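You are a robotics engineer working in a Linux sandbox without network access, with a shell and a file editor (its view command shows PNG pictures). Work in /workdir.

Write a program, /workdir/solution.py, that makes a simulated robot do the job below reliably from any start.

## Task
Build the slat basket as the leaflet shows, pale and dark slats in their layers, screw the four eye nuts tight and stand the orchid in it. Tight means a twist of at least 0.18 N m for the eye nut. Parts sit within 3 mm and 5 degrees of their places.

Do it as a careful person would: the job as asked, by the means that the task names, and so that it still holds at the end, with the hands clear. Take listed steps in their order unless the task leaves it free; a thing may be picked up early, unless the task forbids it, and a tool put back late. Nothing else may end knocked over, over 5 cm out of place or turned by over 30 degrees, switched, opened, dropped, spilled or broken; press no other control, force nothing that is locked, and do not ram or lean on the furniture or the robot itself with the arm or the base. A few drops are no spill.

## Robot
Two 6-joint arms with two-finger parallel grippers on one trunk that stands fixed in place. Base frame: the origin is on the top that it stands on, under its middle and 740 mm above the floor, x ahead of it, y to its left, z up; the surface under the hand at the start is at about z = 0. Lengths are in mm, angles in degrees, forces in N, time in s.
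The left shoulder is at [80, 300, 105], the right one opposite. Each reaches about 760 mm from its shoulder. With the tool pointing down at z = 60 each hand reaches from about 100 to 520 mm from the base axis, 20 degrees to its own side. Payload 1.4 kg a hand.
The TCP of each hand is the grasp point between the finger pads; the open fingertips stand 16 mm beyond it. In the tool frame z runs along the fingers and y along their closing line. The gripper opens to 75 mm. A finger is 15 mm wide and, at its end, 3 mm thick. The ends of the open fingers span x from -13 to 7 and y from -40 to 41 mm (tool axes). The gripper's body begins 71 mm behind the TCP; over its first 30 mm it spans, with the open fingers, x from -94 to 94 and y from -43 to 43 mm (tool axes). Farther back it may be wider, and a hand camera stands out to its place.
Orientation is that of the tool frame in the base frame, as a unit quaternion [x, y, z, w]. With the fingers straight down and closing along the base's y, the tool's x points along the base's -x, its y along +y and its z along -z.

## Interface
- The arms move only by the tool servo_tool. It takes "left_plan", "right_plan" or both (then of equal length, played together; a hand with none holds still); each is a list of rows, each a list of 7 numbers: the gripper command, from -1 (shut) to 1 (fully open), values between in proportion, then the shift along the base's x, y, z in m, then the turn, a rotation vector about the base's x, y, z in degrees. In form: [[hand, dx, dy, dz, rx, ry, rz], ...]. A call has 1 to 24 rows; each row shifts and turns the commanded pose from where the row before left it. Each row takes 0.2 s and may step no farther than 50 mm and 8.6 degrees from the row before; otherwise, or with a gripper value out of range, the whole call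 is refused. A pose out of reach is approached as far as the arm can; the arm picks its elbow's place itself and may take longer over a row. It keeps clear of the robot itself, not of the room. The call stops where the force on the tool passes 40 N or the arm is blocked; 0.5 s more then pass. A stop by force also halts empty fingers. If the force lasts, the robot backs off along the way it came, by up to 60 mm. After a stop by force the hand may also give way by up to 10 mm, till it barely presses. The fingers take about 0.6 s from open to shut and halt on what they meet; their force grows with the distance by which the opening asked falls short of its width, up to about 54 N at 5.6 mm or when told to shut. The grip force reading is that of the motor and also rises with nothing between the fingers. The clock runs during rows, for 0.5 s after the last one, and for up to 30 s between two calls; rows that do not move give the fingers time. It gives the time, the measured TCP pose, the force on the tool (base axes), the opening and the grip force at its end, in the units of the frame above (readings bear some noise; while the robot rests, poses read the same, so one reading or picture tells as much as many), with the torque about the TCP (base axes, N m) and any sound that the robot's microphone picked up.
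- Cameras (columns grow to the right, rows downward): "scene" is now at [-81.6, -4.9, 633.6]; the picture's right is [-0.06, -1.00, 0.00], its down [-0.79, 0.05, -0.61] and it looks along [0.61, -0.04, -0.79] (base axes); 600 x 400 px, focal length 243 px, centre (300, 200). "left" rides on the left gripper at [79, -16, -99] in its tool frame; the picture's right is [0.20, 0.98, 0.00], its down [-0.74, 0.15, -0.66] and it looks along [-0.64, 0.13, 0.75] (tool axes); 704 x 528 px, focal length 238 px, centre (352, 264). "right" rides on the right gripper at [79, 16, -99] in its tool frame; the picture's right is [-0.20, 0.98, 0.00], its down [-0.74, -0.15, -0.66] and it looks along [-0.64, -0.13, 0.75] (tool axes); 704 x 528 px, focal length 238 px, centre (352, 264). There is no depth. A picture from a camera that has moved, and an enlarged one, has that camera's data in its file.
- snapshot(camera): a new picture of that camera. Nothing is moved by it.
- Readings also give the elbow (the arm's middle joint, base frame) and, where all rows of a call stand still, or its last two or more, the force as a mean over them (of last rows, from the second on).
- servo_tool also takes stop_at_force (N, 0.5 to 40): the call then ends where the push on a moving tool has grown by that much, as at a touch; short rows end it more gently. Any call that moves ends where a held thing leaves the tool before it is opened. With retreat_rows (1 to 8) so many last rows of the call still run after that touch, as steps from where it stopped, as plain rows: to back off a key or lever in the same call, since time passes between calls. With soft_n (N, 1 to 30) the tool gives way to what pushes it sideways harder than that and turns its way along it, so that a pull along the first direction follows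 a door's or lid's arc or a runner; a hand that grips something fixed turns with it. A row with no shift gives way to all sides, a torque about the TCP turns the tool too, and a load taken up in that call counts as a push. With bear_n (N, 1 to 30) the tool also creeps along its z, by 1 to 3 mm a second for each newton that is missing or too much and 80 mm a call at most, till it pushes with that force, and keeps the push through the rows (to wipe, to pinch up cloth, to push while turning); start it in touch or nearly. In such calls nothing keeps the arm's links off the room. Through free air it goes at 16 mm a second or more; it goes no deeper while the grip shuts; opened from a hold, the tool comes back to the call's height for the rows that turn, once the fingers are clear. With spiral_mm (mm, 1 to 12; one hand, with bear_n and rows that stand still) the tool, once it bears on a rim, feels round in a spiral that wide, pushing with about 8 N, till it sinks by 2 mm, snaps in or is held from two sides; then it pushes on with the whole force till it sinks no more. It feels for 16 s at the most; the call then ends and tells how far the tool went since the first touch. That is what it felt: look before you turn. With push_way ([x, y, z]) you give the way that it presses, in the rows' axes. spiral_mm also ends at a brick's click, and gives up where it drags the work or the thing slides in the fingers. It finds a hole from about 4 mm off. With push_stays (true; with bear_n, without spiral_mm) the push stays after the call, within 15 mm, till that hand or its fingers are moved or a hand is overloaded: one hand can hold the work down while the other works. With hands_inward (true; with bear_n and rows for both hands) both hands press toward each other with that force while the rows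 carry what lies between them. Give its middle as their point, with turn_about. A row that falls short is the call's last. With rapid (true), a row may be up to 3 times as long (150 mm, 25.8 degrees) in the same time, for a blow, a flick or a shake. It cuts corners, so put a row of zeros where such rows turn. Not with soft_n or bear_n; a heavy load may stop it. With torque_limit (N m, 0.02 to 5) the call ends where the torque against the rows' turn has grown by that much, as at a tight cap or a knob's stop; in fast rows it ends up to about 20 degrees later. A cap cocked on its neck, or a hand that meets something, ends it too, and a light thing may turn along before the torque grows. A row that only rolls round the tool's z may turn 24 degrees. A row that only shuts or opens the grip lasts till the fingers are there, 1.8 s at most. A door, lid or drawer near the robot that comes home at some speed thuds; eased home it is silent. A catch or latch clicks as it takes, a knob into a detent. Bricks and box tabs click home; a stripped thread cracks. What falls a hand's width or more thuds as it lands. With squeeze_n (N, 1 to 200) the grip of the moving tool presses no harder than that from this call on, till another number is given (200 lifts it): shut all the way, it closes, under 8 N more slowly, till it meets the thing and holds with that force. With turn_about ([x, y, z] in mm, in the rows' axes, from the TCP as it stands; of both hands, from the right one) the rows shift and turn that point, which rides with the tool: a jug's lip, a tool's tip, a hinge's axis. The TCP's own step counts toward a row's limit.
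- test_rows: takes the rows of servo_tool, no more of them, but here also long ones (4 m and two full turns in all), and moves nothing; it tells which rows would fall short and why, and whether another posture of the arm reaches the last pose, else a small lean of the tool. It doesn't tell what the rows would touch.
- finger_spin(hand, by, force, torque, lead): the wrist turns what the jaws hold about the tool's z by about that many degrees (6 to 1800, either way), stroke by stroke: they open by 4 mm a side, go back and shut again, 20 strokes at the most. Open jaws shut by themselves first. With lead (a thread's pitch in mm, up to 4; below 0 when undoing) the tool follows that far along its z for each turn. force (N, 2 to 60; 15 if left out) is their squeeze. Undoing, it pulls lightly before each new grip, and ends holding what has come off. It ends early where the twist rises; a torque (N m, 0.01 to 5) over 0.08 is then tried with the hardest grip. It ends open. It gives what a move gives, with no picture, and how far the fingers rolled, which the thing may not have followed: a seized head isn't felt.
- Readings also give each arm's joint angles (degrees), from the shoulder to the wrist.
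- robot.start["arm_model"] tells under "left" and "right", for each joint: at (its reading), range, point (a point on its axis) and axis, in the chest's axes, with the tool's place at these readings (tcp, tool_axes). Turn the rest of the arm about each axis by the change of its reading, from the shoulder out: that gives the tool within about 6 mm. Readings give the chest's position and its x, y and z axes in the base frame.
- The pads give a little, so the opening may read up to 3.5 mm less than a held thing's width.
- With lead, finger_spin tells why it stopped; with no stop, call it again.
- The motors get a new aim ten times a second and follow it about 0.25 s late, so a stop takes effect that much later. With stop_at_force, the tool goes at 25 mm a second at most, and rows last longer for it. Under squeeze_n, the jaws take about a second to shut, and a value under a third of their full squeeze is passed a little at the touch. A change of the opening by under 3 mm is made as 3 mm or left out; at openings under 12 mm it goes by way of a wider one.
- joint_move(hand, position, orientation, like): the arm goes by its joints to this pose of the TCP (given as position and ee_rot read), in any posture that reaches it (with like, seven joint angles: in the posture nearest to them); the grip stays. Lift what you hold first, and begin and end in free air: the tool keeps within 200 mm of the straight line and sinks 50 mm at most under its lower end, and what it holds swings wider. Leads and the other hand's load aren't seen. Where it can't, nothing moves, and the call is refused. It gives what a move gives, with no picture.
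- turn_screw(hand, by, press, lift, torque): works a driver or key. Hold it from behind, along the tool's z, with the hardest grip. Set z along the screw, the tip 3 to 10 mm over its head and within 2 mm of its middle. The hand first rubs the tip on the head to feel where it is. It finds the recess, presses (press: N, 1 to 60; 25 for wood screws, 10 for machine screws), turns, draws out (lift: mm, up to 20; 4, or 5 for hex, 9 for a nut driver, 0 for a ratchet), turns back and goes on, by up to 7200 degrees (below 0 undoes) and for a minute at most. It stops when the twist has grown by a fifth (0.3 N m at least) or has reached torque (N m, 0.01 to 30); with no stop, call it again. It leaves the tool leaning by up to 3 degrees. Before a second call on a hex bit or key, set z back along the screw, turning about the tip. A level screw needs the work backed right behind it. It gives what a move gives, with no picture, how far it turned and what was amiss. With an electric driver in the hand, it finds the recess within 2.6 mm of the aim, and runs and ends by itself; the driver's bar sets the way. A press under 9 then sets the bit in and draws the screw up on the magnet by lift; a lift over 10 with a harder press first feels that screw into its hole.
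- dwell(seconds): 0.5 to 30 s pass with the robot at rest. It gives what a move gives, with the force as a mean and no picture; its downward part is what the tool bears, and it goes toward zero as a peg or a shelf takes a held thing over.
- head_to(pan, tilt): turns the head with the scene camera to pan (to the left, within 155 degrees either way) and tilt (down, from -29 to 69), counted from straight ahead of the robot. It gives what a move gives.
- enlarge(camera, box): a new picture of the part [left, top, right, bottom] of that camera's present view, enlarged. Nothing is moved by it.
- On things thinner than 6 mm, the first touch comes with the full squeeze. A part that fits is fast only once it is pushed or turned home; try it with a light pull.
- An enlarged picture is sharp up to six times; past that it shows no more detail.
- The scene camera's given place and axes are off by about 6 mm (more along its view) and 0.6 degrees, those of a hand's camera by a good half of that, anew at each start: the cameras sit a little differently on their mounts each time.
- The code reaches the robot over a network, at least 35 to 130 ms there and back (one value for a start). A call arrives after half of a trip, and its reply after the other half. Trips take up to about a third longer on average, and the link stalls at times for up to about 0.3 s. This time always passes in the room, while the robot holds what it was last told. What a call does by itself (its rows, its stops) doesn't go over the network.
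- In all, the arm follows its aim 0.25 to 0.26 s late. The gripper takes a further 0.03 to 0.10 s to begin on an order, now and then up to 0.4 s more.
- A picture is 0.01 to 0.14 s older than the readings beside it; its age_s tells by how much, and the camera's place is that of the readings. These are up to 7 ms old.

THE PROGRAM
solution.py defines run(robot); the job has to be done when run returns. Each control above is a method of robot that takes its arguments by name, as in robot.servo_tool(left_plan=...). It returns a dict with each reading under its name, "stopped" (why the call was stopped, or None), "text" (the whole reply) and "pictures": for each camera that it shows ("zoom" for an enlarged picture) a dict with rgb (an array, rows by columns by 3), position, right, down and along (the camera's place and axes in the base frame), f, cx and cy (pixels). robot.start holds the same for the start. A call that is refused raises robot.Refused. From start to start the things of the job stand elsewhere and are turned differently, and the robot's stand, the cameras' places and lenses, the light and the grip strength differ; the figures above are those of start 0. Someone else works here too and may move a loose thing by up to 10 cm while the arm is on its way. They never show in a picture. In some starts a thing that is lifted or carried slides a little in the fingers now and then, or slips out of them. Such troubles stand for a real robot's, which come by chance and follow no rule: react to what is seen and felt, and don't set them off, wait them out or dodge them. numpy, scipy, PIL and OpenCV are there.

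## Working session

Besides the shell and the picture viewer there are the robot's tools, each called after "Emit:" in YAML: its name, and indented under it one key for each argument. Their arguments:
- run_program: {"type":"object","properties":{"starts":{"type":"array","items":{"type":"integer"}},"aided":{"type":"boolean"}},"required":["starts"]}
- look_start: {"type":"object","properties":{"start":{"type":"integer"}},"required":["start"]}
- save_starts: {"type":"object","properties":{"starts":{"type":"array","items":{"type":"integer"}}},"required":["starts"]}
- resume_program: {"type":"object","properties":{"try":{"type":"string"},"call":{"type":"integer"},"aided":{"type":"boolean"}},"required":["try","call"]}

Start 0 reads:
time: 0.0
left_position: [397.9, 296.6, 110.2]
left_ee_rot: [-0.001, 1.0, -0.003, -0.01]
left_contact_force: [0.2, -0.2, -0.5]
left_ft_torque: [0.01, 0.04, -0.01]
left_width: 75.1
left_grasp_force: 0.1
left_joint angles: [0.4, 25.8, 0.0, 76.5, 79.0, 89.7, 0.5]
left_elbow: [195.0, 299.0, 343.1]
right_position: [179.7, -532.2, 118.1]
right_ee_rot: [0.0, 1.0, -0.003, 0.0]
right_contact_force: [-0.5, 0.1, 0.2]
right_ft_torque: [-0.02, -0.02, -0.03]
right_width: 75.1
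right_grasp_force: 0.0
right_joint angles: [-54.7, 2.4, 0.0, 103.8, 73.6, 90.2, -54.7]
right_elbow: [78.0, -325.1, 368.9]
chest position: [0.1, 0.1, 105.0]
chest axes: [[1.0, 0.0, 0.0], [0.0, 1.0, 0.0], [0.0, 0.0, 1.0]]
head pan, tilt: [-3.5, 52.2]
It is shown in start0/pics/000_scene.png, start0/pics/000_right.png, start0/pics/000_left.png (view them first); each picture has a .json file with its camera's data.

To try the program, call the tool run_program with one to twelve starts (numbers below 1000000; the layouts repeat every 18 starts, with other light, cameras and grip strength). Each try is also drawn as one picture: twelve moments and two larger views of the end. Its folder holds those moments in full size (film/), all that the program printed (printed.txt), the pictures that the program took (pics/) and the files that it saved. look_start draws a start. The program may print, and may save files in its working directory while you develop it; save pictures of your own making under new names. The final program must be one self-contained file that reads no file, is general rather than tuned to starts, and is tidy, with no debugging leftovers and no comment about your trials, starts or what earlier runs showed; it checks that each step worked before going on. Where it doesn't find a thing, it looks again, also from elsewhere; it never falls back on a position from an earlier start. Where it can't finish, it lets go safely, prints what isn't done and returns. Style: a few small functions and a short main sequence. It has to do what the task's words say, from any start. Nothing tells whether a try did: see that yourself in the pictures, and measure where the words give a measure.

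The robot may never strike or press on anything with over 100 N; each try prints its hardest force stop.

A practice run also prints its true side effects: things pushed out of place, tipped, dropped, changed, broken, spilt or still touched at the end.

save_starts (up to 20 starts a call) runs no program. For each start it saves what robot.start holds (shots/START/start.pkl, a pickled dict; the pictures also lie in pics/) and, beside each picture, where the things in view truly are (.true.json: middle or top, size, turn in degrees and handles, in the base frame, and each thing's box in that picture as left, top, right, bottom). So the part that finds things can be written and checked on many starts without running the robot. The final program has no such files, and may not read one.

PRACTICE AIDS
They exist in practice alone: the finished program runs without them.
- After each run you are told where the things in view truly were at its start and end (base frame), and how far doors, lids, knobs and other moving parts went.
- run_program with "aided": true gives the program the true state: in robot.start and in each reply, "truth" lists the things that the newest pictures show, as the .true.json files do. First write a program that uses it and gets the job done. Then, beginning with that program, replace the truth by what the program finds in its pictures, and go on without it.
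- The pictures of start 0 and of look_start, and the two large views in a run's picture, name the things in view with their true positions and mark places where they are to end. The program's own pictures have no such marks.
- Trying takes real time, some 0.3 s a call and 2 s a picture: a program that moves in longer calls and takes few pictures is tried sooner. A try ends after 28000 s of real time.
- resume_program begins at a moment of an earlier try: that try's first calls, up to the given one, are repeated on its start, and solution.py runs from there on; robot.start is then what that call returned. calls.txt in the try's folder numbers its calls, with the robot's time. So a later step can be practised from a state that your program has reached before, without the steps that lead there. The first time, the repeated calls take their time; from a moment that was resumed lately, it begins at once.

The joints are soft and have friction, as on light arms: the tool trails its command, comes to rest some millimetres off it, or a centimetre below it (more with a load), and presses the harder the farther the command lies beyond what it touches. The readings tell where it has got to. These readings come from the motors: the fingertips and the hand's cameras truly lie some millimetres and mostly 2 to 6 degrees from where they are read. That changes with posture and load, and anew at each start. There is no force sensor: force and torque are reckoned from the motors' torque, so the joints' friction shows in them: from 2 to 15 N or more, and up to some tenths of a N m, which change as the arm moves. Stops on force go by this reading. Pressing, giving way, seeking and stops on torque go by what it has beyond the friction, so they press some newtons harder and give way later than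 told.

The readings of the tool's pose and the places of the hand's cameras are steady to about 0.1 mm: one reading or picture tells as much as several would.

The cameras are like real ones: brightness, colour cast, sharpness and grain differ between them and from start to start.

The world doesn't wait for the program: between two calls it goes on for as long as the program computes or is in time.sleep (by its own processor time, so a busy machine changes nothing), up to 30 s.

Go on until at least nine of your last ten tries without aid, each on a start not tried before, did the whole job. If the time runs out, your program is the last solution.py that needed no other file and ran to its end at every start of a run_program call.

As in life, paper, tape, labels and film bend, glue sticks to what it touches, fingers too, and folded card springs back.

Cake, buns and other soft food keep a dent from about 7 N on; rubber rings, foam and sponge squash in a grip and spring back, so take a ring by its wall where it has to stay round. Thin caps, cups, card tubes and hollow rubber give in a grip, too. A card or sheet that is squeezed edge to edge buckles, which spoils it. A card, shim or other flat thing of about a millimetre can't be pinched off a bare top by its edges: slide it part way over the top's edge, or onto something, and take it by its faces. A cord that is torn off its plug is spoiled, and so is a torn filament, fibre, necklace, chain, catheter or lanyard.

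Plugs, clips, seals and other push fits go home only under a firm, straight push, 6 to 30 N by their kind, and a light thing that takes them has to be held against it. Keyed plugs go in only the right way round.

```bash
cd /workdir; ls -laR . | head -50; cat start0/pics/*.json; nproc; free -g; python3 -V
```

```text
.:
total 16
drwxr-xr-x  4 agent agent 4096 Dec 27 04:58 .
drwxr-xr-x 22 root  root  4096 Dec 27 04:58 ..
drwxr-xr-x  2 agent agent 4096 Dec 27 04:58 pics
drwxr-xr-x  3 agent agent 4096 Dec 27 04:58 start0

./pics:
total 8
drwxr-xr-x 2 agent agent 4096 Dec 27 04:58 .
drwxr-xr-x 4 agent agent 4096 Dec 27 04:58 ..

./start0:
total 12
drwxr-xr-x 3 agent agent 4096 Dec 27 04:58 .
drwxr-xr-x 4 agent agent 4096 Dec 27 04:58 ..
drwxr-xr-x 2 agent agent 4096 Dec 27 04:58 pics

./start0/pics:
total 1336
drwxr-xr-x 2 agent agent   4096 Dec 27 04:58 .
drwxr-xr-x 3 agent agent   4096 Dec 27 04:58 ..
-rw-r--r-- 1 agent agent    195 Jan  1  1970 000_left.json
-rw-r--r-- 1 agent agent 428547 Jan  1  1970 000_left.png
-rw-r--r-- 1 agent agent    198 Jan  1  1970 000_right.json
-rw-r--r-- 1 agent agent 545952 Jan  1  1970 000_right.png
-rw-r--r-- 1 agent agent    195 Jan  1  1970 000_scene.json
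-rw-r--r-- 1 agent agent 367266 Jan  1  1970 000_scene.png
{"position": [321.3, 280.8, 212.1], "right": [-0.2047, 0.9788, -0.0004], "down": [0.7526, 0.1576, 0.6394], "along": [0.6259, 0.1307, -0.769], "f": 238.4, "cx": 352.0, "cy": 264.0, "age_s": 0.055}{"position": [100.4, -514.4, 217.0], "right": [0.2019, 0.9794, -0.0049], "down": [0.7396, -0.1492, 0.6564], "along": [0.6421, -0.1362, -0.7545], "f": 238.4, "cx": 352.0, "cy": 264.0, "age_s": 0.026}{"position": [-81.6, -4.9, 633.6], "right": [-0.0619, -0.9981, 0.0], "down": [-0.7887, 0.0489, -0.6128], "along": [0.6116, -0.0379, -0.7902], "f": 242.7, "cx": 300.0, "cy": 200.0, "age_s": 0.031}2
               total        used        free      shared  buff/cache   available
Mem:               3           0           3           0           0           3
Swap:              0           0           0
Python 3.13.15
```

View /workdir/start0/pics/000_scene.png

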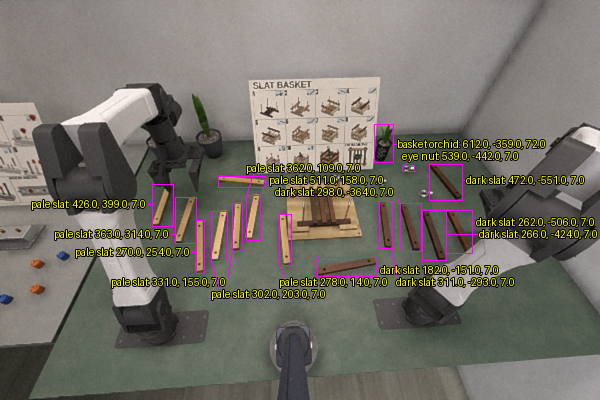

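View /workdir/start0/pics/000_right.png

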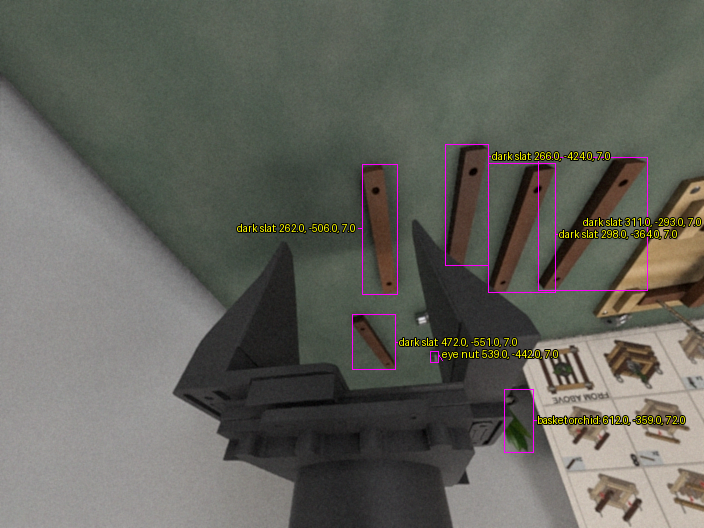

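View /workdir/start0/pics/000_left.png

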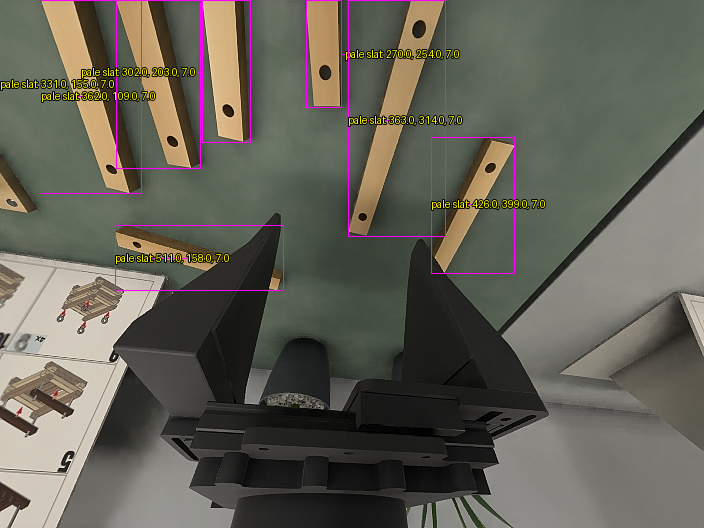

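Emit:
save_starts:
  starts: [0,1,2,3,4,5,6,7,8,9,10,11,12,13,14,15,16,17]

```text
shots/0: start.pkl, pics/000_scene.true.json, pics/000_right.true.json, pics/000_left.true.json
shots/1: start.pkl, pics/000_scene.true.json, pics/000_right.true.json, pics/000_left.true.json
shots/2: start.pkl, pics/000_scene.true.json, pics/000_right.true.json, pics/000_left.true.json
shots/3: start.pkl, pics/000_scene.true.json, pics/000_right.true.json, pics/000_left.true.json
shots/4: start.pkl, pics/000_scene.true.json, pics/000_right.true.json, pics/000_left.true.json
shots/5: start.pkl, pics/000_scene.true.json, pics/000_right.true.json, pics/000_left.true.json
shots/6: start.pkl, pics/000_scene.true.json, pics/000_right.true.json, pics/000_left.true.json
shots/7: start.pkl, pics/000_scene.true.json, pics/000_right.true.json, pics/000_left.true.json
shots/8: start.pkl, pics/000_scene.true.json, pics/000_right.true.json, pics/000_left.true.json
shots/9: start.pkl, pics/000_scene.true.json, pics/000_right.true.json, pics/000_left.true.json
shots/10: start.pkl, pics/000_scene.true.json, pics/000_right.true.json, pics/000_left.true.json
shots/11: start.pkl, pics/000_scene.true.json, pics/000_right.true.json, pics/000_left.true.json
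shots/12: start.pkl, pics/000_scene.true.json, pics/000_right.true.json, pics/000_left.true.json
shots/13: start.pkl, pics/000_scene.true.json, pics/000_right.true.json, pics/000_left.true.json
shots/14: start.pkl, pics/000_scene.true.json, pics/000_right.true.json, pics/000_left.true.json
shots/15: start.pkl, pics/000_scene.true.json, pics/000_right.true.json, pics/000_left.true.json
shots/16: start.pkl, pics/000_scene.true.json, pics/000_right.true.json, pics/000_left.true.json
shots/17: start.pkl, pics/000_scene.true.json, pics/000_right.true.json, pics/000_left.true.json
```

Emit:
look_start:
  start: 1

```text
time: 0.0
left_position: [397.9, 296.5, 103.1]
left_ee_rot: [0.0, 1.0, -0.002, -0.01]
left_contact_force: [0.3, 0.6, -0.1]
left_ft_torque: [0.0, 0.01, 0.0]
left_width: 74.9
left_grasp_force: 0.1
left_joint angles: [0.4, 25.8, 0.0, 78.1, 77.4, 89.8, 0.4]
left_elbow: [195.0, 299.0, 343.2]
right_position: [212.8, -514.7, 117.6]
right_ee_rot: [-0.001, 1.0, -0.003, -0.002]
right_contact_force: [0.3, 0.4, 0.3]
right_ft_torque: [-0.04, 0.01, 0.02]
right_width: 74.9
right_grasp_force: 0.0
right_joint angles: [-47.3, 4.0, 0.0, 102.1, 73.7, 90.3, -47.4]
right_elbow: [86.0, -328.1, 368.0]
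chest position: [0.1, 0.0, 105.1]
chest axes: [[1.0, 0.0, 0.0], [0.0, 1.0, 0.0], [0.0, 0.0, 1.0]]
head pan, tilt: [-9.0, 57.3]
pictures: runs/002_start1/pics/000_scene.png, runs/002_start1/pics/000_right.png, runs/002_start1/pics/000_left.png
```

```bash
cd /workdir; cat shots/0/pics/000_scene.true.json; echo; ls shots/0/pics; python3 -c "
import pickle
d=pickle.load(open('shots/0/start.pkl','rb'))
for k,v in d.items():
    if k!='pictures': print(k, repr(v)[:3000])
for k,v in d['pictures'].items(): print(k,{a:(b if a!='rgb' else b.shape) for a,b in v.items()})
"; pip list 2>/dev/null
```

```text
{"time_s": 0.0, "things": [{"name": "pale slat", "centre": [278.0, 14.0, 7.0], "size": [160.0, 18.0, 14.0], "yaw": 4.0, "tilt": 0, "foot_top_z": [0.0, 14.0], "box": [279, 214, 291, 265]}, {"name": "pale slat", "centre": [362.0, 109.0, 7.0], "size": [160.0, 18.0, 14.0], "yaw": -6.0, "tilt": 0, "foot_top_z": [0.0, 14.0], "box": [246, 195, 260, 240]}, {"name": "pale slat", "centre": [331.0, 155.0, 7.0], "size": [160.0, 18.0, 14.0], "yaw": 2.0, "tilt": 0, "foot_top_z": [0.0, 14.0], "box": [232, 203, 242, 251]}, {"name": "pale slat", "centre": [302.0, 203.0, 7.0], "size": [160.0, 18.0, 14.0], "yaw": 179.0, "tilt": 0, "foot_top_z": [0.0, 14.0], "box": [211, 211, 227, 261]}, {"name": "dark slat", "centre": [182.0, -151.0, 7.0], "size": [160.0, 18.0, 14.0], "yaw": -82.0, "tilt": 0, "foot_top_z": [0.0, 14.0], "box": [317, 257, 376, 276]}, {"name": "dark slat", "centre": [311.0, -293.0, 7.0], "size": [160.0, 18.0, 14.0], "yaw": -9.0, "tilt": 0, "foot_top_z": [0.0, 14.0], "box": [379, 201, 392, 248]}, {"name": "dark slat", "centre": [298.0, -364.0, 7.0], "size": [160.0, 18.0, 14.0], "yaw": -5.0, "tilt": 0, "foot_top_z": [0.0, 14.0], "box": [400, 203, 421, 251]}, {"name": "dark slat", "centre":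 [266.0, -424.0, 7.0], "size": [160.0, 18.0, 14.0], "yaw": -5.0, "tilt": 0, "foot_top_z": [0.0, 14.0], "box": [422, 210, 446, 260]}, {"name": "pale slat", "centre": [270.0, 254.0, 7.0], "size": [160.0, 18.0, 14.0], "yaw": 10.0, "tilt": 0, "foot_top_z": [0.0, 14.0], "box": [196, 220, 204, 273]}, {"name": "pale slat", "centre": [363.0, 314.0, 7.0], "size": [160.0, 18.0, 14.0], "yaw": -3.0, "tilt": 0, "foot_top_z": [0.0, 14.0], "box": [175, 197, 196, 243]}, {"name": "pale slat", "centre": [426.0, 399.0, 7.0], "size": [160.0, 18.0, 14.0], "yaw": 1.0, "tilt": 0, "foot_top_z": [0.0, 14.0], "box": [152, 184, 173, 226]}, {"name": "pale slat", "centre": [511.0, 158.0, 7.0], "size": [160.0, 18.0, 14.0], "yaw": -101.0, "tilt": 0, "foot_top_z": [0.0, 14.0], "box": [218, 176, 265, 187]}, {"name": "dark slat", "centre": [262.0, -506.0, 7.0], "size": [160.0, 18.0, 14.0], "yaw": 178.0, "tilt": 0, "foot_top_z": [0.0, 14.0], "box": [446, 210, 472, 253]}, {"name": "dark slat", "centre": [472.0, -551.0, 7.0], "size": [160.0, 18.0, 14.0], "yaw": 10.0, "tilt": 0, "foot_top_z": [0.0, 14.0], "box": [429, 164, 462, 200]}, {"name": "basket orchid", "centre": [612.0, -359.0, 72.0], "size": [79.0, 52.0, 144.0], "yaw": -1.0, "tilt": 0, "foot_top_z": [0.0, 144.0], "box": [374, 124, 393, 162]}, {"name": "eye nut", "centre": [539.0, -442.0, 7.0], "size": [28.0, 18.0, 39.0], "yaw": 162.0, "tilt": 102, "foot_top_z": [-6.0, 20.0], "box": [402, 165, 414, 171]}]}
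000_left.json
000_left.png
000_left.true.json
000_right.json
000_right.png
000_right.true.json
000_scene.json
000_scene.png
000_scene.true.json
stopped None
text 'time: 0.0\nleft_position: [397.9, 296.6, 110.2]\nleft_ee_rot: [-0.001, 1.0, -0.003, -0.01]\nleft_contact_force: [0.2, -0.2, -0.5]\nleft_ft_torque: [0.01, 0.04, -0.01]\nleft_width: 75.1\nleft_grasp_force: 0.1\nleft_joint angles: [0.4, 25.8, 0.0, 76.5, 79.0, 89.7, 0.5]\nleft_elbow: [195.0, 299.0, 343.1]\nright_position: [179.7, -532.2, 118.1]\nright_ee_rot: [0.0, 1.0, -0.003, 0.0]\nright_contact_force: [-0.5, 0.1, 0.2]\nright_ft_torque: [-0.02, -0.02, -0.03]\nright_width: 75.1\nright_grasp_force: 0.0\nright_joint angles: [-54.7, 2.4, 0.0, 103.8, 73.6, 90.2, -54.7]\nright_elbow: [78.0, -325.1, 368.9]\nchest position: [0.1, 0.1, 105.0]\nchest axes: [[1.0, 0.0, 0.0], [0.0, 1.0, 0.0], [0.0, 0.0, 1.0]]\nhead pan, tilt: [-3.5, 52.2]'
time 0.0
left_position [397.9, 296.6, 110.2]
left_ee_rot [-0.001, 1.0, -0.003, -0.01]
left_contact_force [0.2, -0.2, -0.5]
left_ft_torque [0.01, 0.04, -0.01]
left_width 75.1
left_grasp_force 0.1
left_joint angles [0.4, 25.8, 0.0, 76.5, 79.0, 89.7, 0.5]
left_elbow [195.0, 299.0, 343.1]
right_position [179.7, -532.2, 118.1]
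right_ee_rot [0.0, 1.0, -0.003, 0.0]
right_contact_force [-0.5, 0.1, 0.2]
right_ft_torque [-0.02, -0.02, -0.03]
right_width 75.1
right_grasp_force 0.0
right_joint angles [-54.7, 2.4, 0.0, 103.8, 73.6, 90.2, -54.7]
right_elbow [78.0, -325.1, 368.9]
chest position [0.1, 0.1, 105.0]
chest axes [[1.0, 0.0, 0.0], [0.0, 1.0, 0.0], [0.0, 0.0, 1.0]]
head pan, tilt [-3.5, 52.2]
arm_model {'left': {'at': [0.38, 25.81, 0.0, 76.45, 78.96, 89.66, 0.45], 'range': [[-148.0, 173.0], [-88.0, 118.0], [0.0, 0.0], [2.0, 175.0], [-88.0, 88.0], [2.0, 178.0], [-118.0, 118.0]], 'point': [[60.0, 300.0, -40.9], [80.0, 299.8, 0.0], [80.0, 299.8, 0.0], [194.9, 299.1, 237.7], [447.1, 297.4, 244.3], [485.0, 297.2, 169.5], [444.8, 297.3, 135.0]], 'axis': [[0.0, 0.0, -1.0], [0.0066, 1.0, 0.0], [0.0, 0.0, 0.0], [0.0066, 1.0, 0.0], [0.0066, 1.0, 0.0], [0.9998, -0.0066, -0.0214], [0.0214, 0.0059, 0.9998]], 'slides': [False, False, False, False, False, False, False], 'tcp': [398.0, 296.4, 5.0], 'tool_axes': [[-0.9998, -0.0013, 0.0214], [-0.0014, 1.0, -0.0058], [-0.0214, -0.0059, -0.9998]]}, 'right': {'at': [-54.72, 2.36, 0.0, 103.78, 73.62, 90.21, -54.75], 'range': [[-148.0, 173.0], [-88.0, 118.0], [0.0, 0.0], [2.0, 175.0], [-88.0, 88.0], [2.0, 178.0], [-118.0, 118.0]], 'point': [[60.0, -300.0, -40.9], [71.6, -316.3, 0.0], [71.6, -316.3, 0.0], [77.8, -325.2, 263.8], [223.4, -530.9, 253.3], [246.4, -563.4, 179.5], [223.5, -531.4, 144.0]], 'axis': [[0.0, 0.0, 1.0], [0.8164, 0.5776, 0.0], [0.0, 0.0, 0.0], [0.8164, 0.5776, 0.0], [0.8164, 0.5776, 0.0], [-0.5775, 0.8163, -0.0041], [-0.0006, -0.0055, -1.0]], 'slides': [False, False, False, False, False, False, False], 'tcp': [179.5, -532.1, 13.1], 'tool_axes': [[-1.0, -0.0005, 0.0006], [-0.0005, 1.0, -0.0055], [-0.0006, -0.0055, -1.0]]}}
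scene {'position': array([-81.6,  -4.9, 633.6]), 'right': array([-0.0619, -0.9981,  0.    ]), 'down': array([-0.7887,  0.0489, -0.6128]), 'along': array([ 0.6116, -0.0379, -0.7902]), 'f': 242.7, 'cx': 300.0, 'cy': 200.0, 'age_s': 0.031, 'rgb': (400, 600, 3)}
right {'position': array([ 100.4, -514.4,  217. ]), 'right': array([ 0.2019,  0.9794, -0.0049]), 'down': array([ 0.7396, -0.1492,  0.6564]), 'along': array([ 0.6421, -0.1362, -0.7545]), 'f': 238.4, 'cx': 352.0, 'cy': 264.0, 'age_s': 0.026, 'rgb': (528, 704, 3)}
left {'position': array([321.3, 280.8, 212.1]), 'right': array([-2.047e-01,  9.788e-01, -4.000e-04]), 'down': array([0.7526, 0.1576, 0.6394]), 'along': array([ 0.6259,  0.1307, -0.769 ]), 'f': 238.4, 'cx': 352.0, 'cy': 264.0, 'age_s': 0.055, 'rgb': (528, 704, 3)}
```

View /workdir/runs/002_start1/pics/000_scene.png

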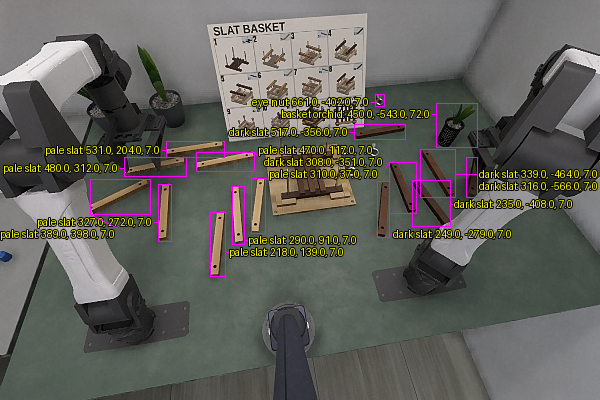

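```bash
cd /workdir; cat > solution.py <<'E'
import numpy as np, json
from PIL import Image
def run(robot):
    print(json.dumps(robot.start.get('truth'),indent=0) if 'truth' in robot.start else None)
    r=robot.head_to(pan=-5,tilt=35)
    print(r['text'])
    r=robot.snapshot(camera='scene')
    print(r['text'])
    r=robot.head_to(pan=-3.5,tilt=52.2)
    for box in ([240,70,390,180],[245,75,315,125],[315,75,385,125],[245,125,315,175],[315,125,385,175],[280,160,380,250],[360,120,460,210]):
        r=robot.enlarge(camera='scene',box=box)
        print(r['text'])
        print({a:(b if a!='rgb' else b.shape) for a,b in r['pictures']['zoom'].items()})
E
```

```text
(no output)
```

Emit:
run_program:
  starts: [0]
  aided: true

```text
start 0: the program ran to its end; ended at 4 s after 10 calls; force stops 0; side effects: none; picture: runs/003_start0/film.png
truly, at the start (base frame, mm): pale slat middle [278.0, 14.0, 7.0], turned 4.0 degrees; pale slat middle [362.0, 109.0, 7.0], turned -6.0 degrees; pale slat middle [331.0, 155.0, 7.0], turned 2.0 degrees; pale slat middle [302.0, 203.0, 7.0], turned 179.0 degrees; dark slat middle [182.0, -151.0, 7.0], turned -82.0 degrees; dark slat middle [311.0, -293.0, 7.0], turned -9.0 degrees; dark slat middle [298.0, -364.0, 7.0], turned -5.0 degrees; dark slat middle [266.0, -424.0, 7.0], turned -5.0 degrees; pale slat middle [270.0, 254.0, 7.0], turned 10.0 degrees; pale slat middle [363.0, 314.0, 7.0], turned -3.0 degrees; pale slat middle [426.0, 399.0, 7.0], turned 1.0 degrees; pale slat middle [511.0, 158.0, 7.0], turned -101.0 degrees; dark slat middle [262.0, -506.0, 7.0], turned 178.0 degrees; dark slat middle [472.0, -551.0, 7.0], turned 10.0 degrees; basket orchid middle [612.0, -359.0, 72.0], turned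 -1.0 degrees; eye nut middle [539.0, -442.0, 7.0], turned 162.0 degrees
truly, at the end (base frame, mm): pale slat middle [278.0, 14.0, 7.0], turned 4.0 degrees; pale slat middle [362.0, 109.0, 7.0], turned -6.0 degrees; pale slat middle [331.0, 155.0, 7.0], turned 2.0 degrees; pale slat middle [302.0, 203.0, 7.0], turned 179.0 degrees; dark slat middle [182.0, -151.0, 7.0], turned -82.0 degrees; dark slat middle [311.0, -293.0, 7.0], turned -9.0 degrees; dark slat middle [298.0, -364.0, 7.0], turned -5.0 degrees; dark slat middle [266.0, -424.0, 7.0], turned -5.0 degrees; pale slat middle [270.0, 254.0, 7.0], turned 10.0 degrees; pale slat middle [363.0, 314.0, 7.0], turned -3.0 degrees; pale slat middle [426.0, 399.0, 7.0], turned 1.0 degrees; pale slat middle [511.0, 158.0, 7.0], turned -101.0 degrees; dark slat middle [262.0, -506.0, 7.0], turned 178.0 degrees; dark slat middle [472.0, -551.0, 7.0], turned 10.0 degrees; basket orchid middle [612.0, -359.0, 72.0], turned -1.0 degrees; eye nut middle [539.0, -442.0, 7.0], turned 162.0 degrees
, 118.1]
right_ee_rot: [0.0, 1.0, -0.003, 0.0]
right_contact_force: [-0.8, 0.2, -0.9]
right_ft_torque: [-0.01, 0.02, -0.01]
right_width: 75.1
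right_grasp_force: 0.1
right_joint angles: [-54.7, 2.4, 0.0, 103.8, 73.6, 90.2, -54.7]
right_elbow: [78.0, -325.1, 368.9]
chest position: [0.1, 0.1, 105.0]
chest axes: [[1.0, 0.0, 0.0], [0.0, 1.0, 0.0], [0.0, 0.0, 1.0]]
head pan, tilt: [-4.9, 35.0]
taken
3.64 times; it has an f, cx and cy of its own
{'position': array([-81.7,  -4.7, 633.5]), 'right': array([-0.0594, -0.9982,  0.    ]), 'down': array([-0.7897,  0.047 , -0.6117]), 'along': array([ 0.6106, -0.0363, -0.7911]), 'f': 882.4, 'cx': 245.5, 'cy': 472.7, 'age_s': 0.043, 'rgb': (400, 600, 3)}
8.00 times; it has an f, cx and cy of its own
{'position': array([-81.7,  -4.7, 633.5]), 'right': array([-0.0594, -0.9982,  0.    ]), 'down': array([-0.7897,  0.047 , -0.6117]), 'along': array([ 0.6106, -0.0363, -0.7911]), 'f': 1941.2, 'cx': 460.0, 'cy': 1000.0, 'age_s': 0.039, 'rgb': (400, 600, 3)}
8.00 times; it has an f, cx and cy of its own
{'position': array([-81.7,  -4.7, 633.5]), 'right': array([-0.0594, -0.9982,  0.    ]), 'down': array([-0.7897,  0.047 , -0.6117]), 'along': array([ 0.6106, -0.0363, -0.7911]), 'f': 1941.2, 'cx': -100.0, 'cy': 1000.0, 'age_s': 0.045, 'rgb': (400, 600, 3)}
8.00 times; it has an f, cx and cy of its own
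{'position': array([-81.7,  -4.7, 633.5]), 'right': array([-0.0594, -0.9982,  0.    ]), 'down': array([-0.7897,  0.047 , -0.6117]), 'along': array([ 0.6106, -0.0363, -0.7911]), 'f': 1941.2, 'cx': 460.0, 'cy': 600.0, 'age_s': 0.051, 'rgb': (400, 600, 3)}
8.00 times; it has an f, cx and cy of its own
{'position': array([-81.7,  -4.7, 633.5]), 'right': array([-0.0594, -0.9982,  0.    ]), 'down': array([-0.7897,  0.047 , -0.6117]), 'along': array([ 0.6106, -0.0363, -0.7911]), 'f': 1941.2, 'cx': -100.0, 'cy': 600.0, 'age_s': 0.024, 'rgb': (400, 600, 3)}
4.44 times; it has an f, cx and cy of its own
{'position': array([-81.7,  -4.7, 633.5]), 'right': array([-0.0594, -0.9982,  0.    ]), 'down': array([-0.7897,  0.047 , -0.6117]), 'along': array([ 0.6106, -0.0363, -0.7911]), 'f': 1078.5, 'cx': 166.7, 'cy': 177.8, 'age_s': 0.053, 'rgb': (400, 600, 3)}
4.44 times; it has an f, cx and cy of its own
{'position': array([-81.7,  -4.7, 633.5]), 'right': array([-0.0594, -0.9982,  0.    ]), 'down': array([-0.7897,  0.047 , -0.6117]), 'along': array([ 0.6106, -0.0363, -0.7911]), 'f': 1078.5, 'cx': -188.9, 'cy': 355.6, 'age_s': 0.04, 'rgb': (400, 600, 3)}
```

```bash
cd /workdir; ls -R runs/003_start0; cat runs/003_start0/calls.txt; head -c 600 runs/003_start0/printed.txt; python3 -c "
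from PIL import Image
import glob
fs=sorted(glob.glob('runs/003_start0/pics/*zoom.png'));print(fs)
im=Image.new('RGB',(1200,800))
for i,f in enumerate(fs[1:5]): im.paste(Image.open(f),((i%2)*600,(i//2)*400))
im=im.resize((1800,1200),Image.LANCZOS);im.save('/tmp/a.png')
im=Image.new('RGB',(1200,800))
for i,f in enumerate([fs[0],fs[5],fs[6]]): im.paste(Image.open(f),((i%2)*600,(i//2)*400))
im=im.resize((1800,1200),Image.LANCZOS);im.save('/tmp/b.png')
"
```

```text
runs/003_start0:
calls.txt
film
film.png
pics
printed.txt
solution.py

runs/003_start0/film:
00_0s.png
01_0s.png
02_0s.png
03_1s.png
04_1s.png
05_1s.png
06_1s.png
07_1s.png
08_1s.png
09_4s.png
10_4s.png
11_4s.png

runs/003_start0/pics:
000_left.json
000_left.png
000_right.json
000_right.png
000_scene.json
000_scene.png
002_scene.json
002_scene.png
004_zoom.json
004_zoom.png
005_zoom.json
005_zoom.png
006_zoom.json
006_zoom.png
007_zoom.json
007_zoom.png
008_zoom.json
008_zoom.png
009_zoom.json
009_zoom.png
010_zoom.json
010_zoom.png
1 1.3 s head_to
2 1.4 s snapshot
3 2.7 s head_to
4 2.9 s enlarge
5 3.0 s enlarge
6 3.2 s enlarge
7 3.3 s enlarge
8 3.4 s enlarge
9 3.6 s enlarge
10 3.7 s enlarge
[
{
"name": "pale slat",
"centre": [
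278.0,
14.0,
7.0
],
"size": [
160.0,
18.0,
14.0
],
"yaw": 4.0,
"tilt": 0,
"foot_top_z": [
0.0,
14.0
]
},
{
"name": "pale slat",
"centre": [
362.0,
109.0,
7.0
],
"size": [
160.0,
18.0,
14.0
],
"yaw": -6.0,
"tilt": 0,
"foot_top_z": [
0.0,
14.0
]
},
{
"name": "pale slat",
"centre": [
331.0,
155.0,
7.0
],
"size": [
160.0,
18.0,
14.0
],
"yaw": 2.0,
"tilt": 0,
"foot_top_z": [
0.0,
14.0
]
},
{
"name": "pale slat",
"centre": [
302.0,
203.0,
7.0
],
"size": [
160.0,
18.0,
14.0
],
"yaw": 179.0,
"tilt": 0,
"foot_top_z": [
0.0,
14.0
]
},
{
"name": "dark slat",
"centre":['runs/003_start0/pics/004_zoom.png', 'runs/003_start0/pics/005_zoom.png', 'runs/003_start0/pics/006_zoom.png', 'runs/003_start0/pics/007_zoom.png', 'runs/003_start0/pics/008_zoom.png', 'runs/003_start0/pics/009_zoom.png', 'runs/003_start0/pics/010_zoom.png']
```

View /tmp/a.png

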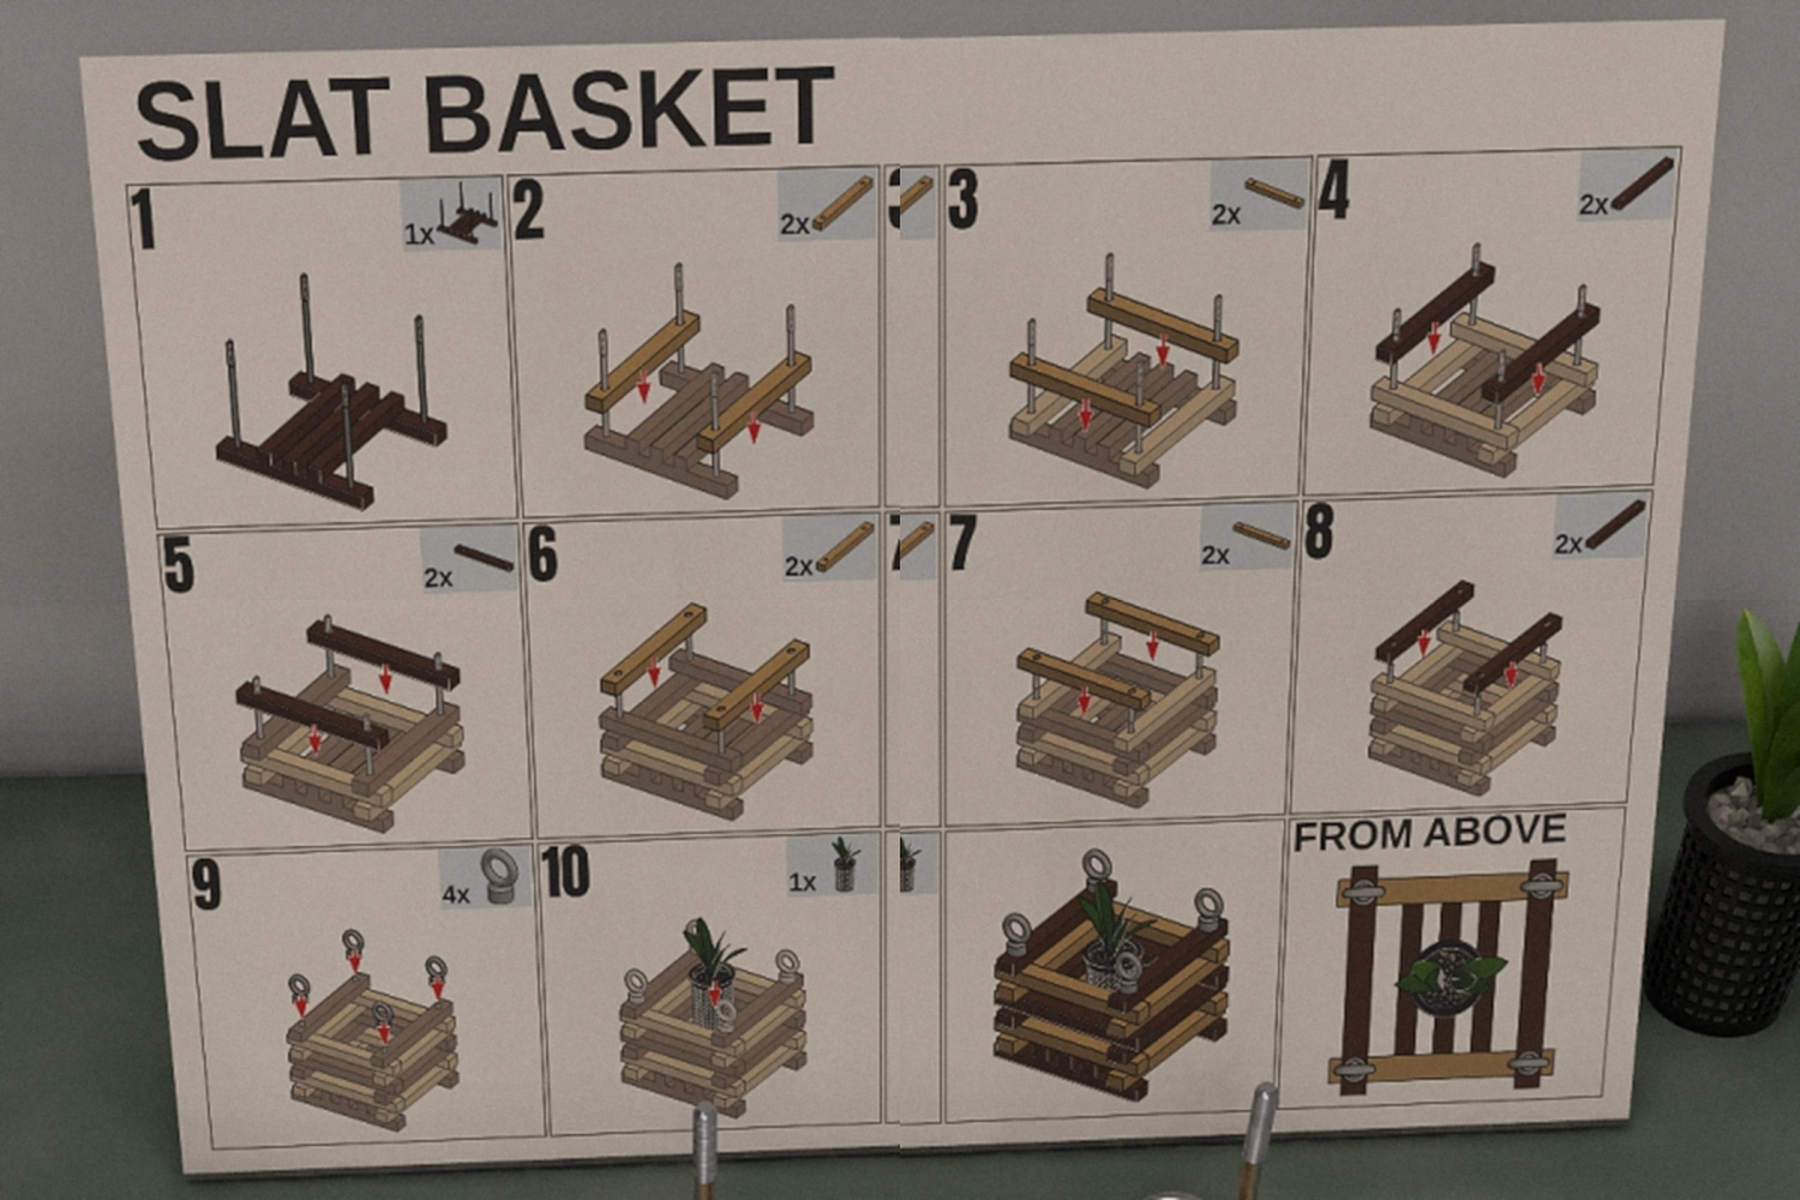

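View /tmp/b.png

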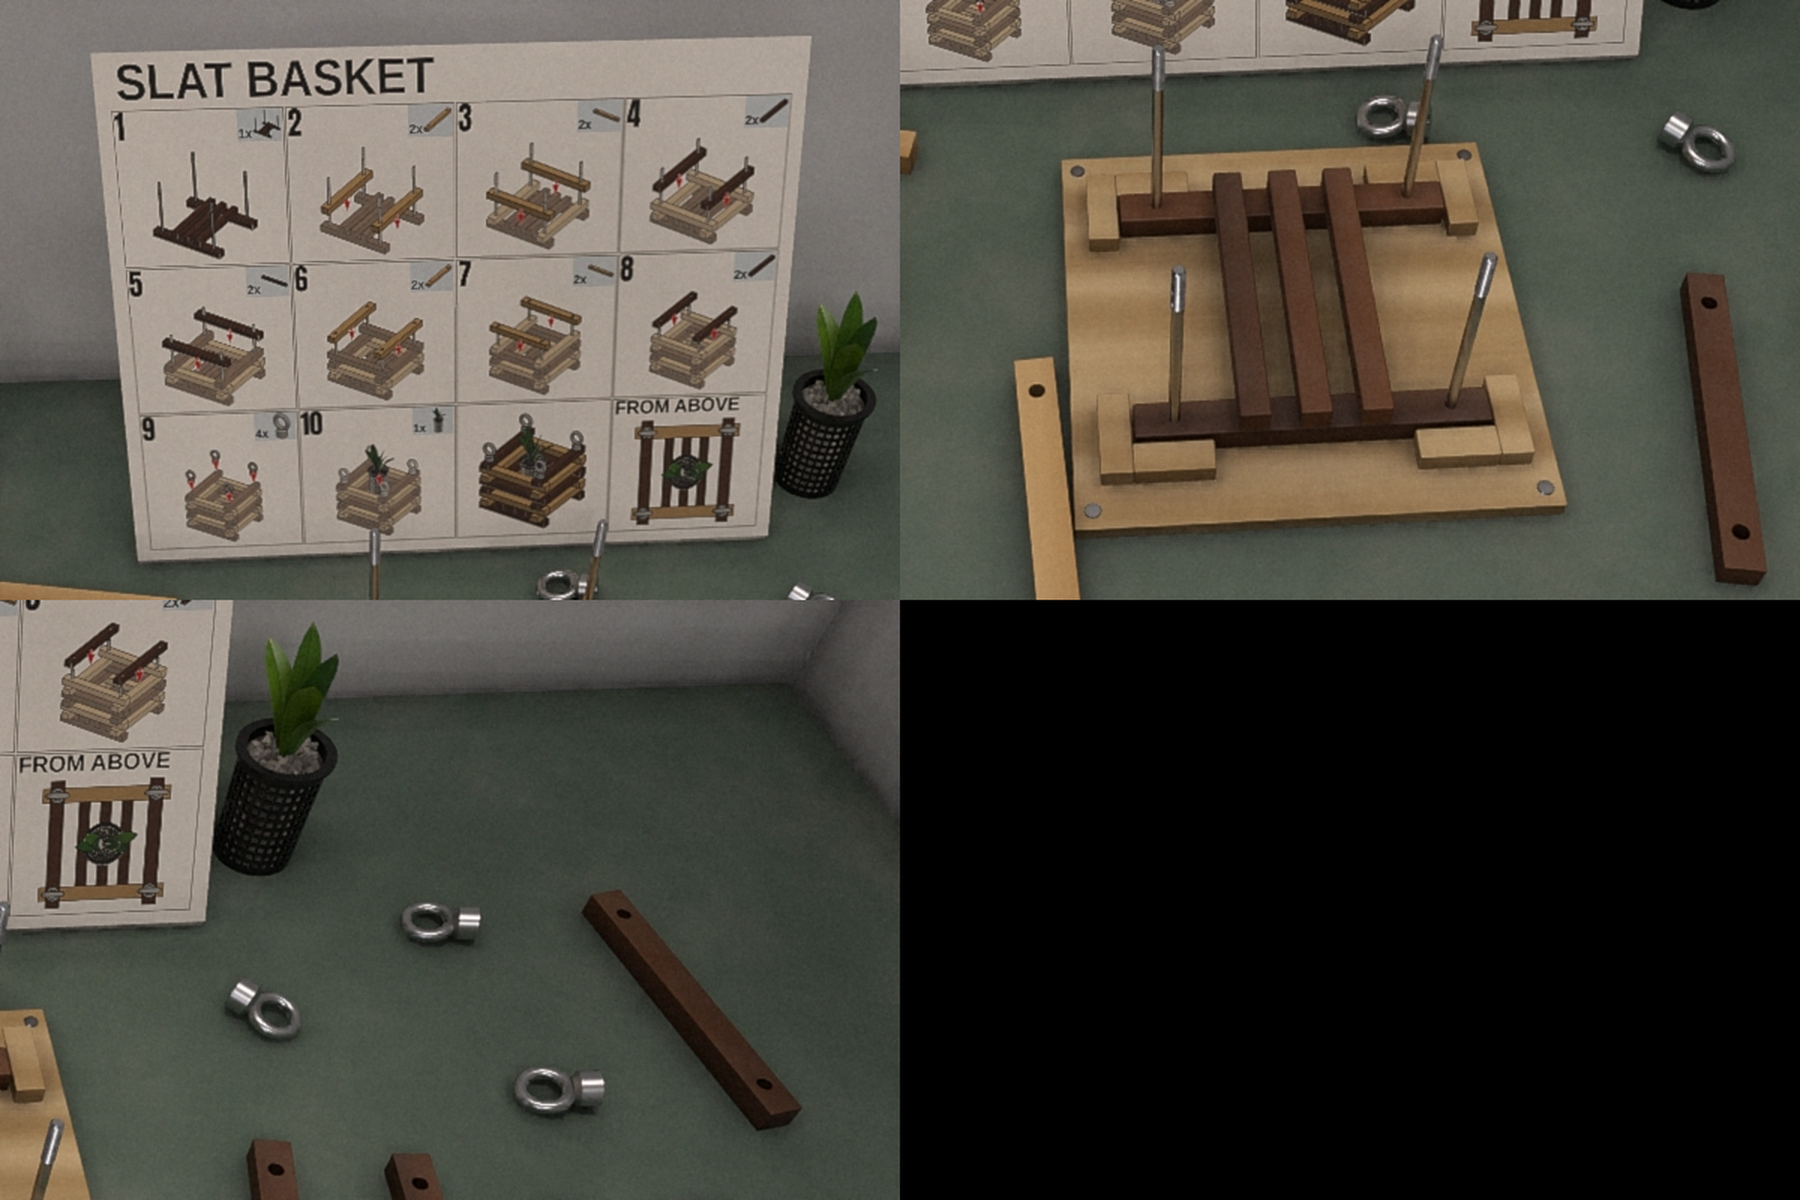

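View /workdir/runs/003_start0/film.png

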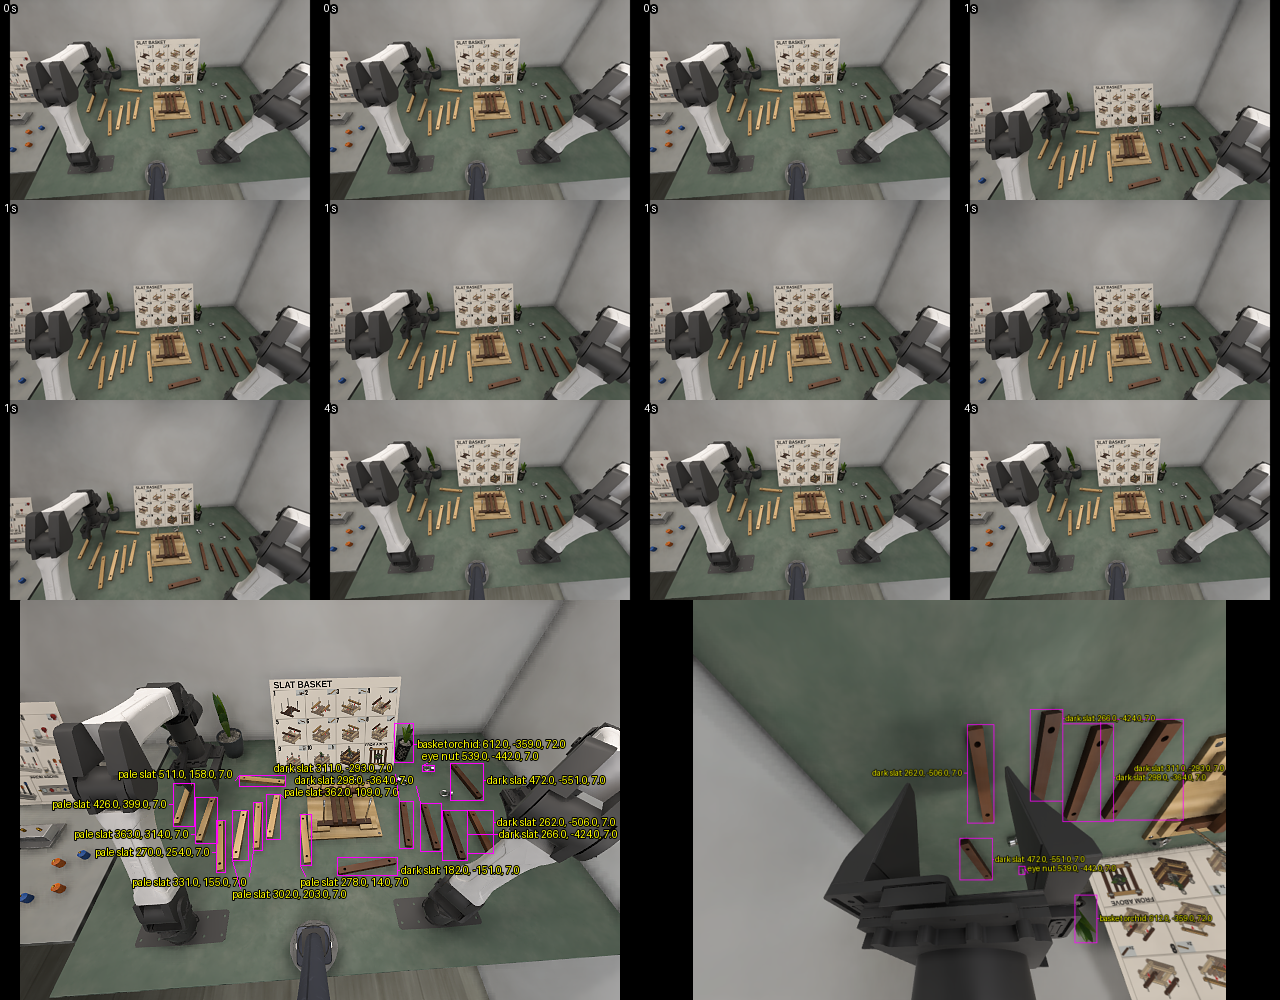

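```bash
cd /workdir; python3 -c "
from PIL import Image
import pickle,json
for part in range(2):
  im=Image.new('RGB',(1800,1200))
  for i in range(9):
    s=part*9+i
    d=pickle.load(open(f'shots/{s}/start.pkl','rb'))
    im.paste(Image.fromarray(d['pictures']['scene']['rgb']),((i%3)*600,(i//3)*400))
  im.save(f'/tmp/m{part}.png')
for s in range(18):
    T={}
    for c in ('scene','left','right'):
        for t in json.load(open(f'shots/{s}/pics/000_{c}.true.json'))['things']:
            T[(t['name'],tuple(t['centre']))]=t
    print(s,[(t['name'],t['centre'],t['size'],t['yaw'],t['tilt']) for k,t in T.items() if 'slat'!=t['name'][-4:]], sum(t['name']=='pale slat' for t in T.values()),sum(t['name']=='dark slat' for t in T.values()))
"
```

```text
0 [('basket orchid', [612.0, -359.0, 72.0], [79.0, 52.0, 144.0], -1.0, 0), ('eye nut', [539.0, -442.0, 7.0], [28.0, 18.0, 39.0], 162.0, 102)] 8 6
1 [('basket orchid', [450.0, -543.0, 72.0], [79.0, 52.0, 144.0], -100.0, 0), ('eye nut', [661.0, -402.0, 7.0], [28.0, 18.0, 39.0], -93.0, 102)] 8 6
2 [('basket orchid', [492.0, -514.0, 72.0], [79.0, 52.0, 144.0], -10.0, 0), ('eye nut', [404.0, -284.0, 7.0], [28.0, 18.0, 39.0], 96.0, 102)] 8 6
3 [('basket orchid', [472.0, -681.0, 72.0], [79.0, 52.0, 144.0], -26.0, 0), ('eye nut', [539.0, -579.0, 7.0], [28.0, 18.0, 39.0], 139.0, 102)] 8 6
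4 [('basket orchid', [566.0, -604.0, 72.0], [79.0, 52.0, 144.0], -79.0, 0), ('eye nut', [406.0, -678.0, 7.0], [28.0, 18.0, 39.0], -16.0, 102)] 8 6
5 [('basket orchid', [473.0, -479.0, 72.0], [79.0, 52.0, 144.0], -14.0, 0), ('eye nut', [360.0, -416.0, 7.0], [28.0, 18.0, 39.0], -9.0, 102)] 8 6
6 [('basket orchid', [558.0, -535.0, 72.0], [79.0, 52.0, 144.0], -43.0, 0), ('eye nut', [378.0, -623.0, 7.0], [28.0, 18.0, 39.0], -91.0, 102)] 8 6
7 [('basket orchid', [353.0, -289.0, 72.0], [79.0, 52.0, 144.0], 89.0, 0), ('eye nut', [387.0, -171.0, 7.0], [28.0, 18.0, 39.0], 160.0, 102)] 8 6
8 [('basket orchid', [216.0, -581.0, 72.0], [79.0, 52.0, 144.0], -156.0, 0), ('eye nut', [451.0, -458.0, 7.0], [28.0, 18.0, 39.0], 32.0, 102)] 8 6
9 [('basket orchid', [273.0, -564.0, 72.0], [79.0, 52.0, 144.0], 111.0, 0), ('eye nut', [416.0, -230.0, 7.0], [28.0, 18.0, 39.0], -85.0, 102)] 8 6
10 [('basket orchid', [543.0, -492.0, 72.0], [79.0, 52.0, 144.0], 18.0, 0), ('eye nut', [352.0, -422.0, 7.0], [28.0, 18.0, 39.0], 16.0, 102)] 8 6
11 [('basket orchid', [461.0, -460.0, 72.0], [79.0, 52.0, 144.0], -80.0, 0), ('eye nut', [503.0, -31.0, 7.0], [28.0, 18.0, 39.0], -21.0, 102)] 8 6
12 [('basket orchid', [656.0, -400.0, 72.0], [79.0, 52.0, 144.0], -66.0, 0), ('eye nut', [524.0, -321.0, 7.0], [28.0, 18.0, 39.0], 155.0, 102)] 8 6
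13 [('basket orchid', [610.0, -476.0, 72.0], [79.0, 52.0, 144.0], -7.0, 0), ('eye nut', [576.0, -581.0, 7.0], [28.0, 18.0, 39.0], -1.0, 102)] 8 6
14 [('basket orchid', [548.0, -388.0, 72.0], [79.0, 52.0, 144.0], -168.0, 0), ('eye nut', [482.0, 24.0, 7.0], [28.0, 18.0, 39.0], -134.0, 102)] 8 6
15 [('basket orchid', [475.0, -532.0, 72.0], [79.0, 52.0, 144.0], -6.0, 0), ('eye nut', [137.0, -472.0, 7.0], [28.0, 18.0, 39.0], 45.0, 102)] 8 6
16 [('basket orchid', [549.0, -528.0, 72.0], [79.0, 52.0, 144.0], -172.0, 0), ('eye nut', [536.0, -381.0, 7.0], [28.0, 18.0, 39.0], -35.0, 102)] 8 6
17 [('basket orchid', [535.0, -407.0, 72.0], [79.0, 52.0, 144.0], -17.0, 0), ('eye nut', [642.0, -406.0, 7.0], [28.0, 18.0, 39.0], -126.0, 102)] 8 6
```

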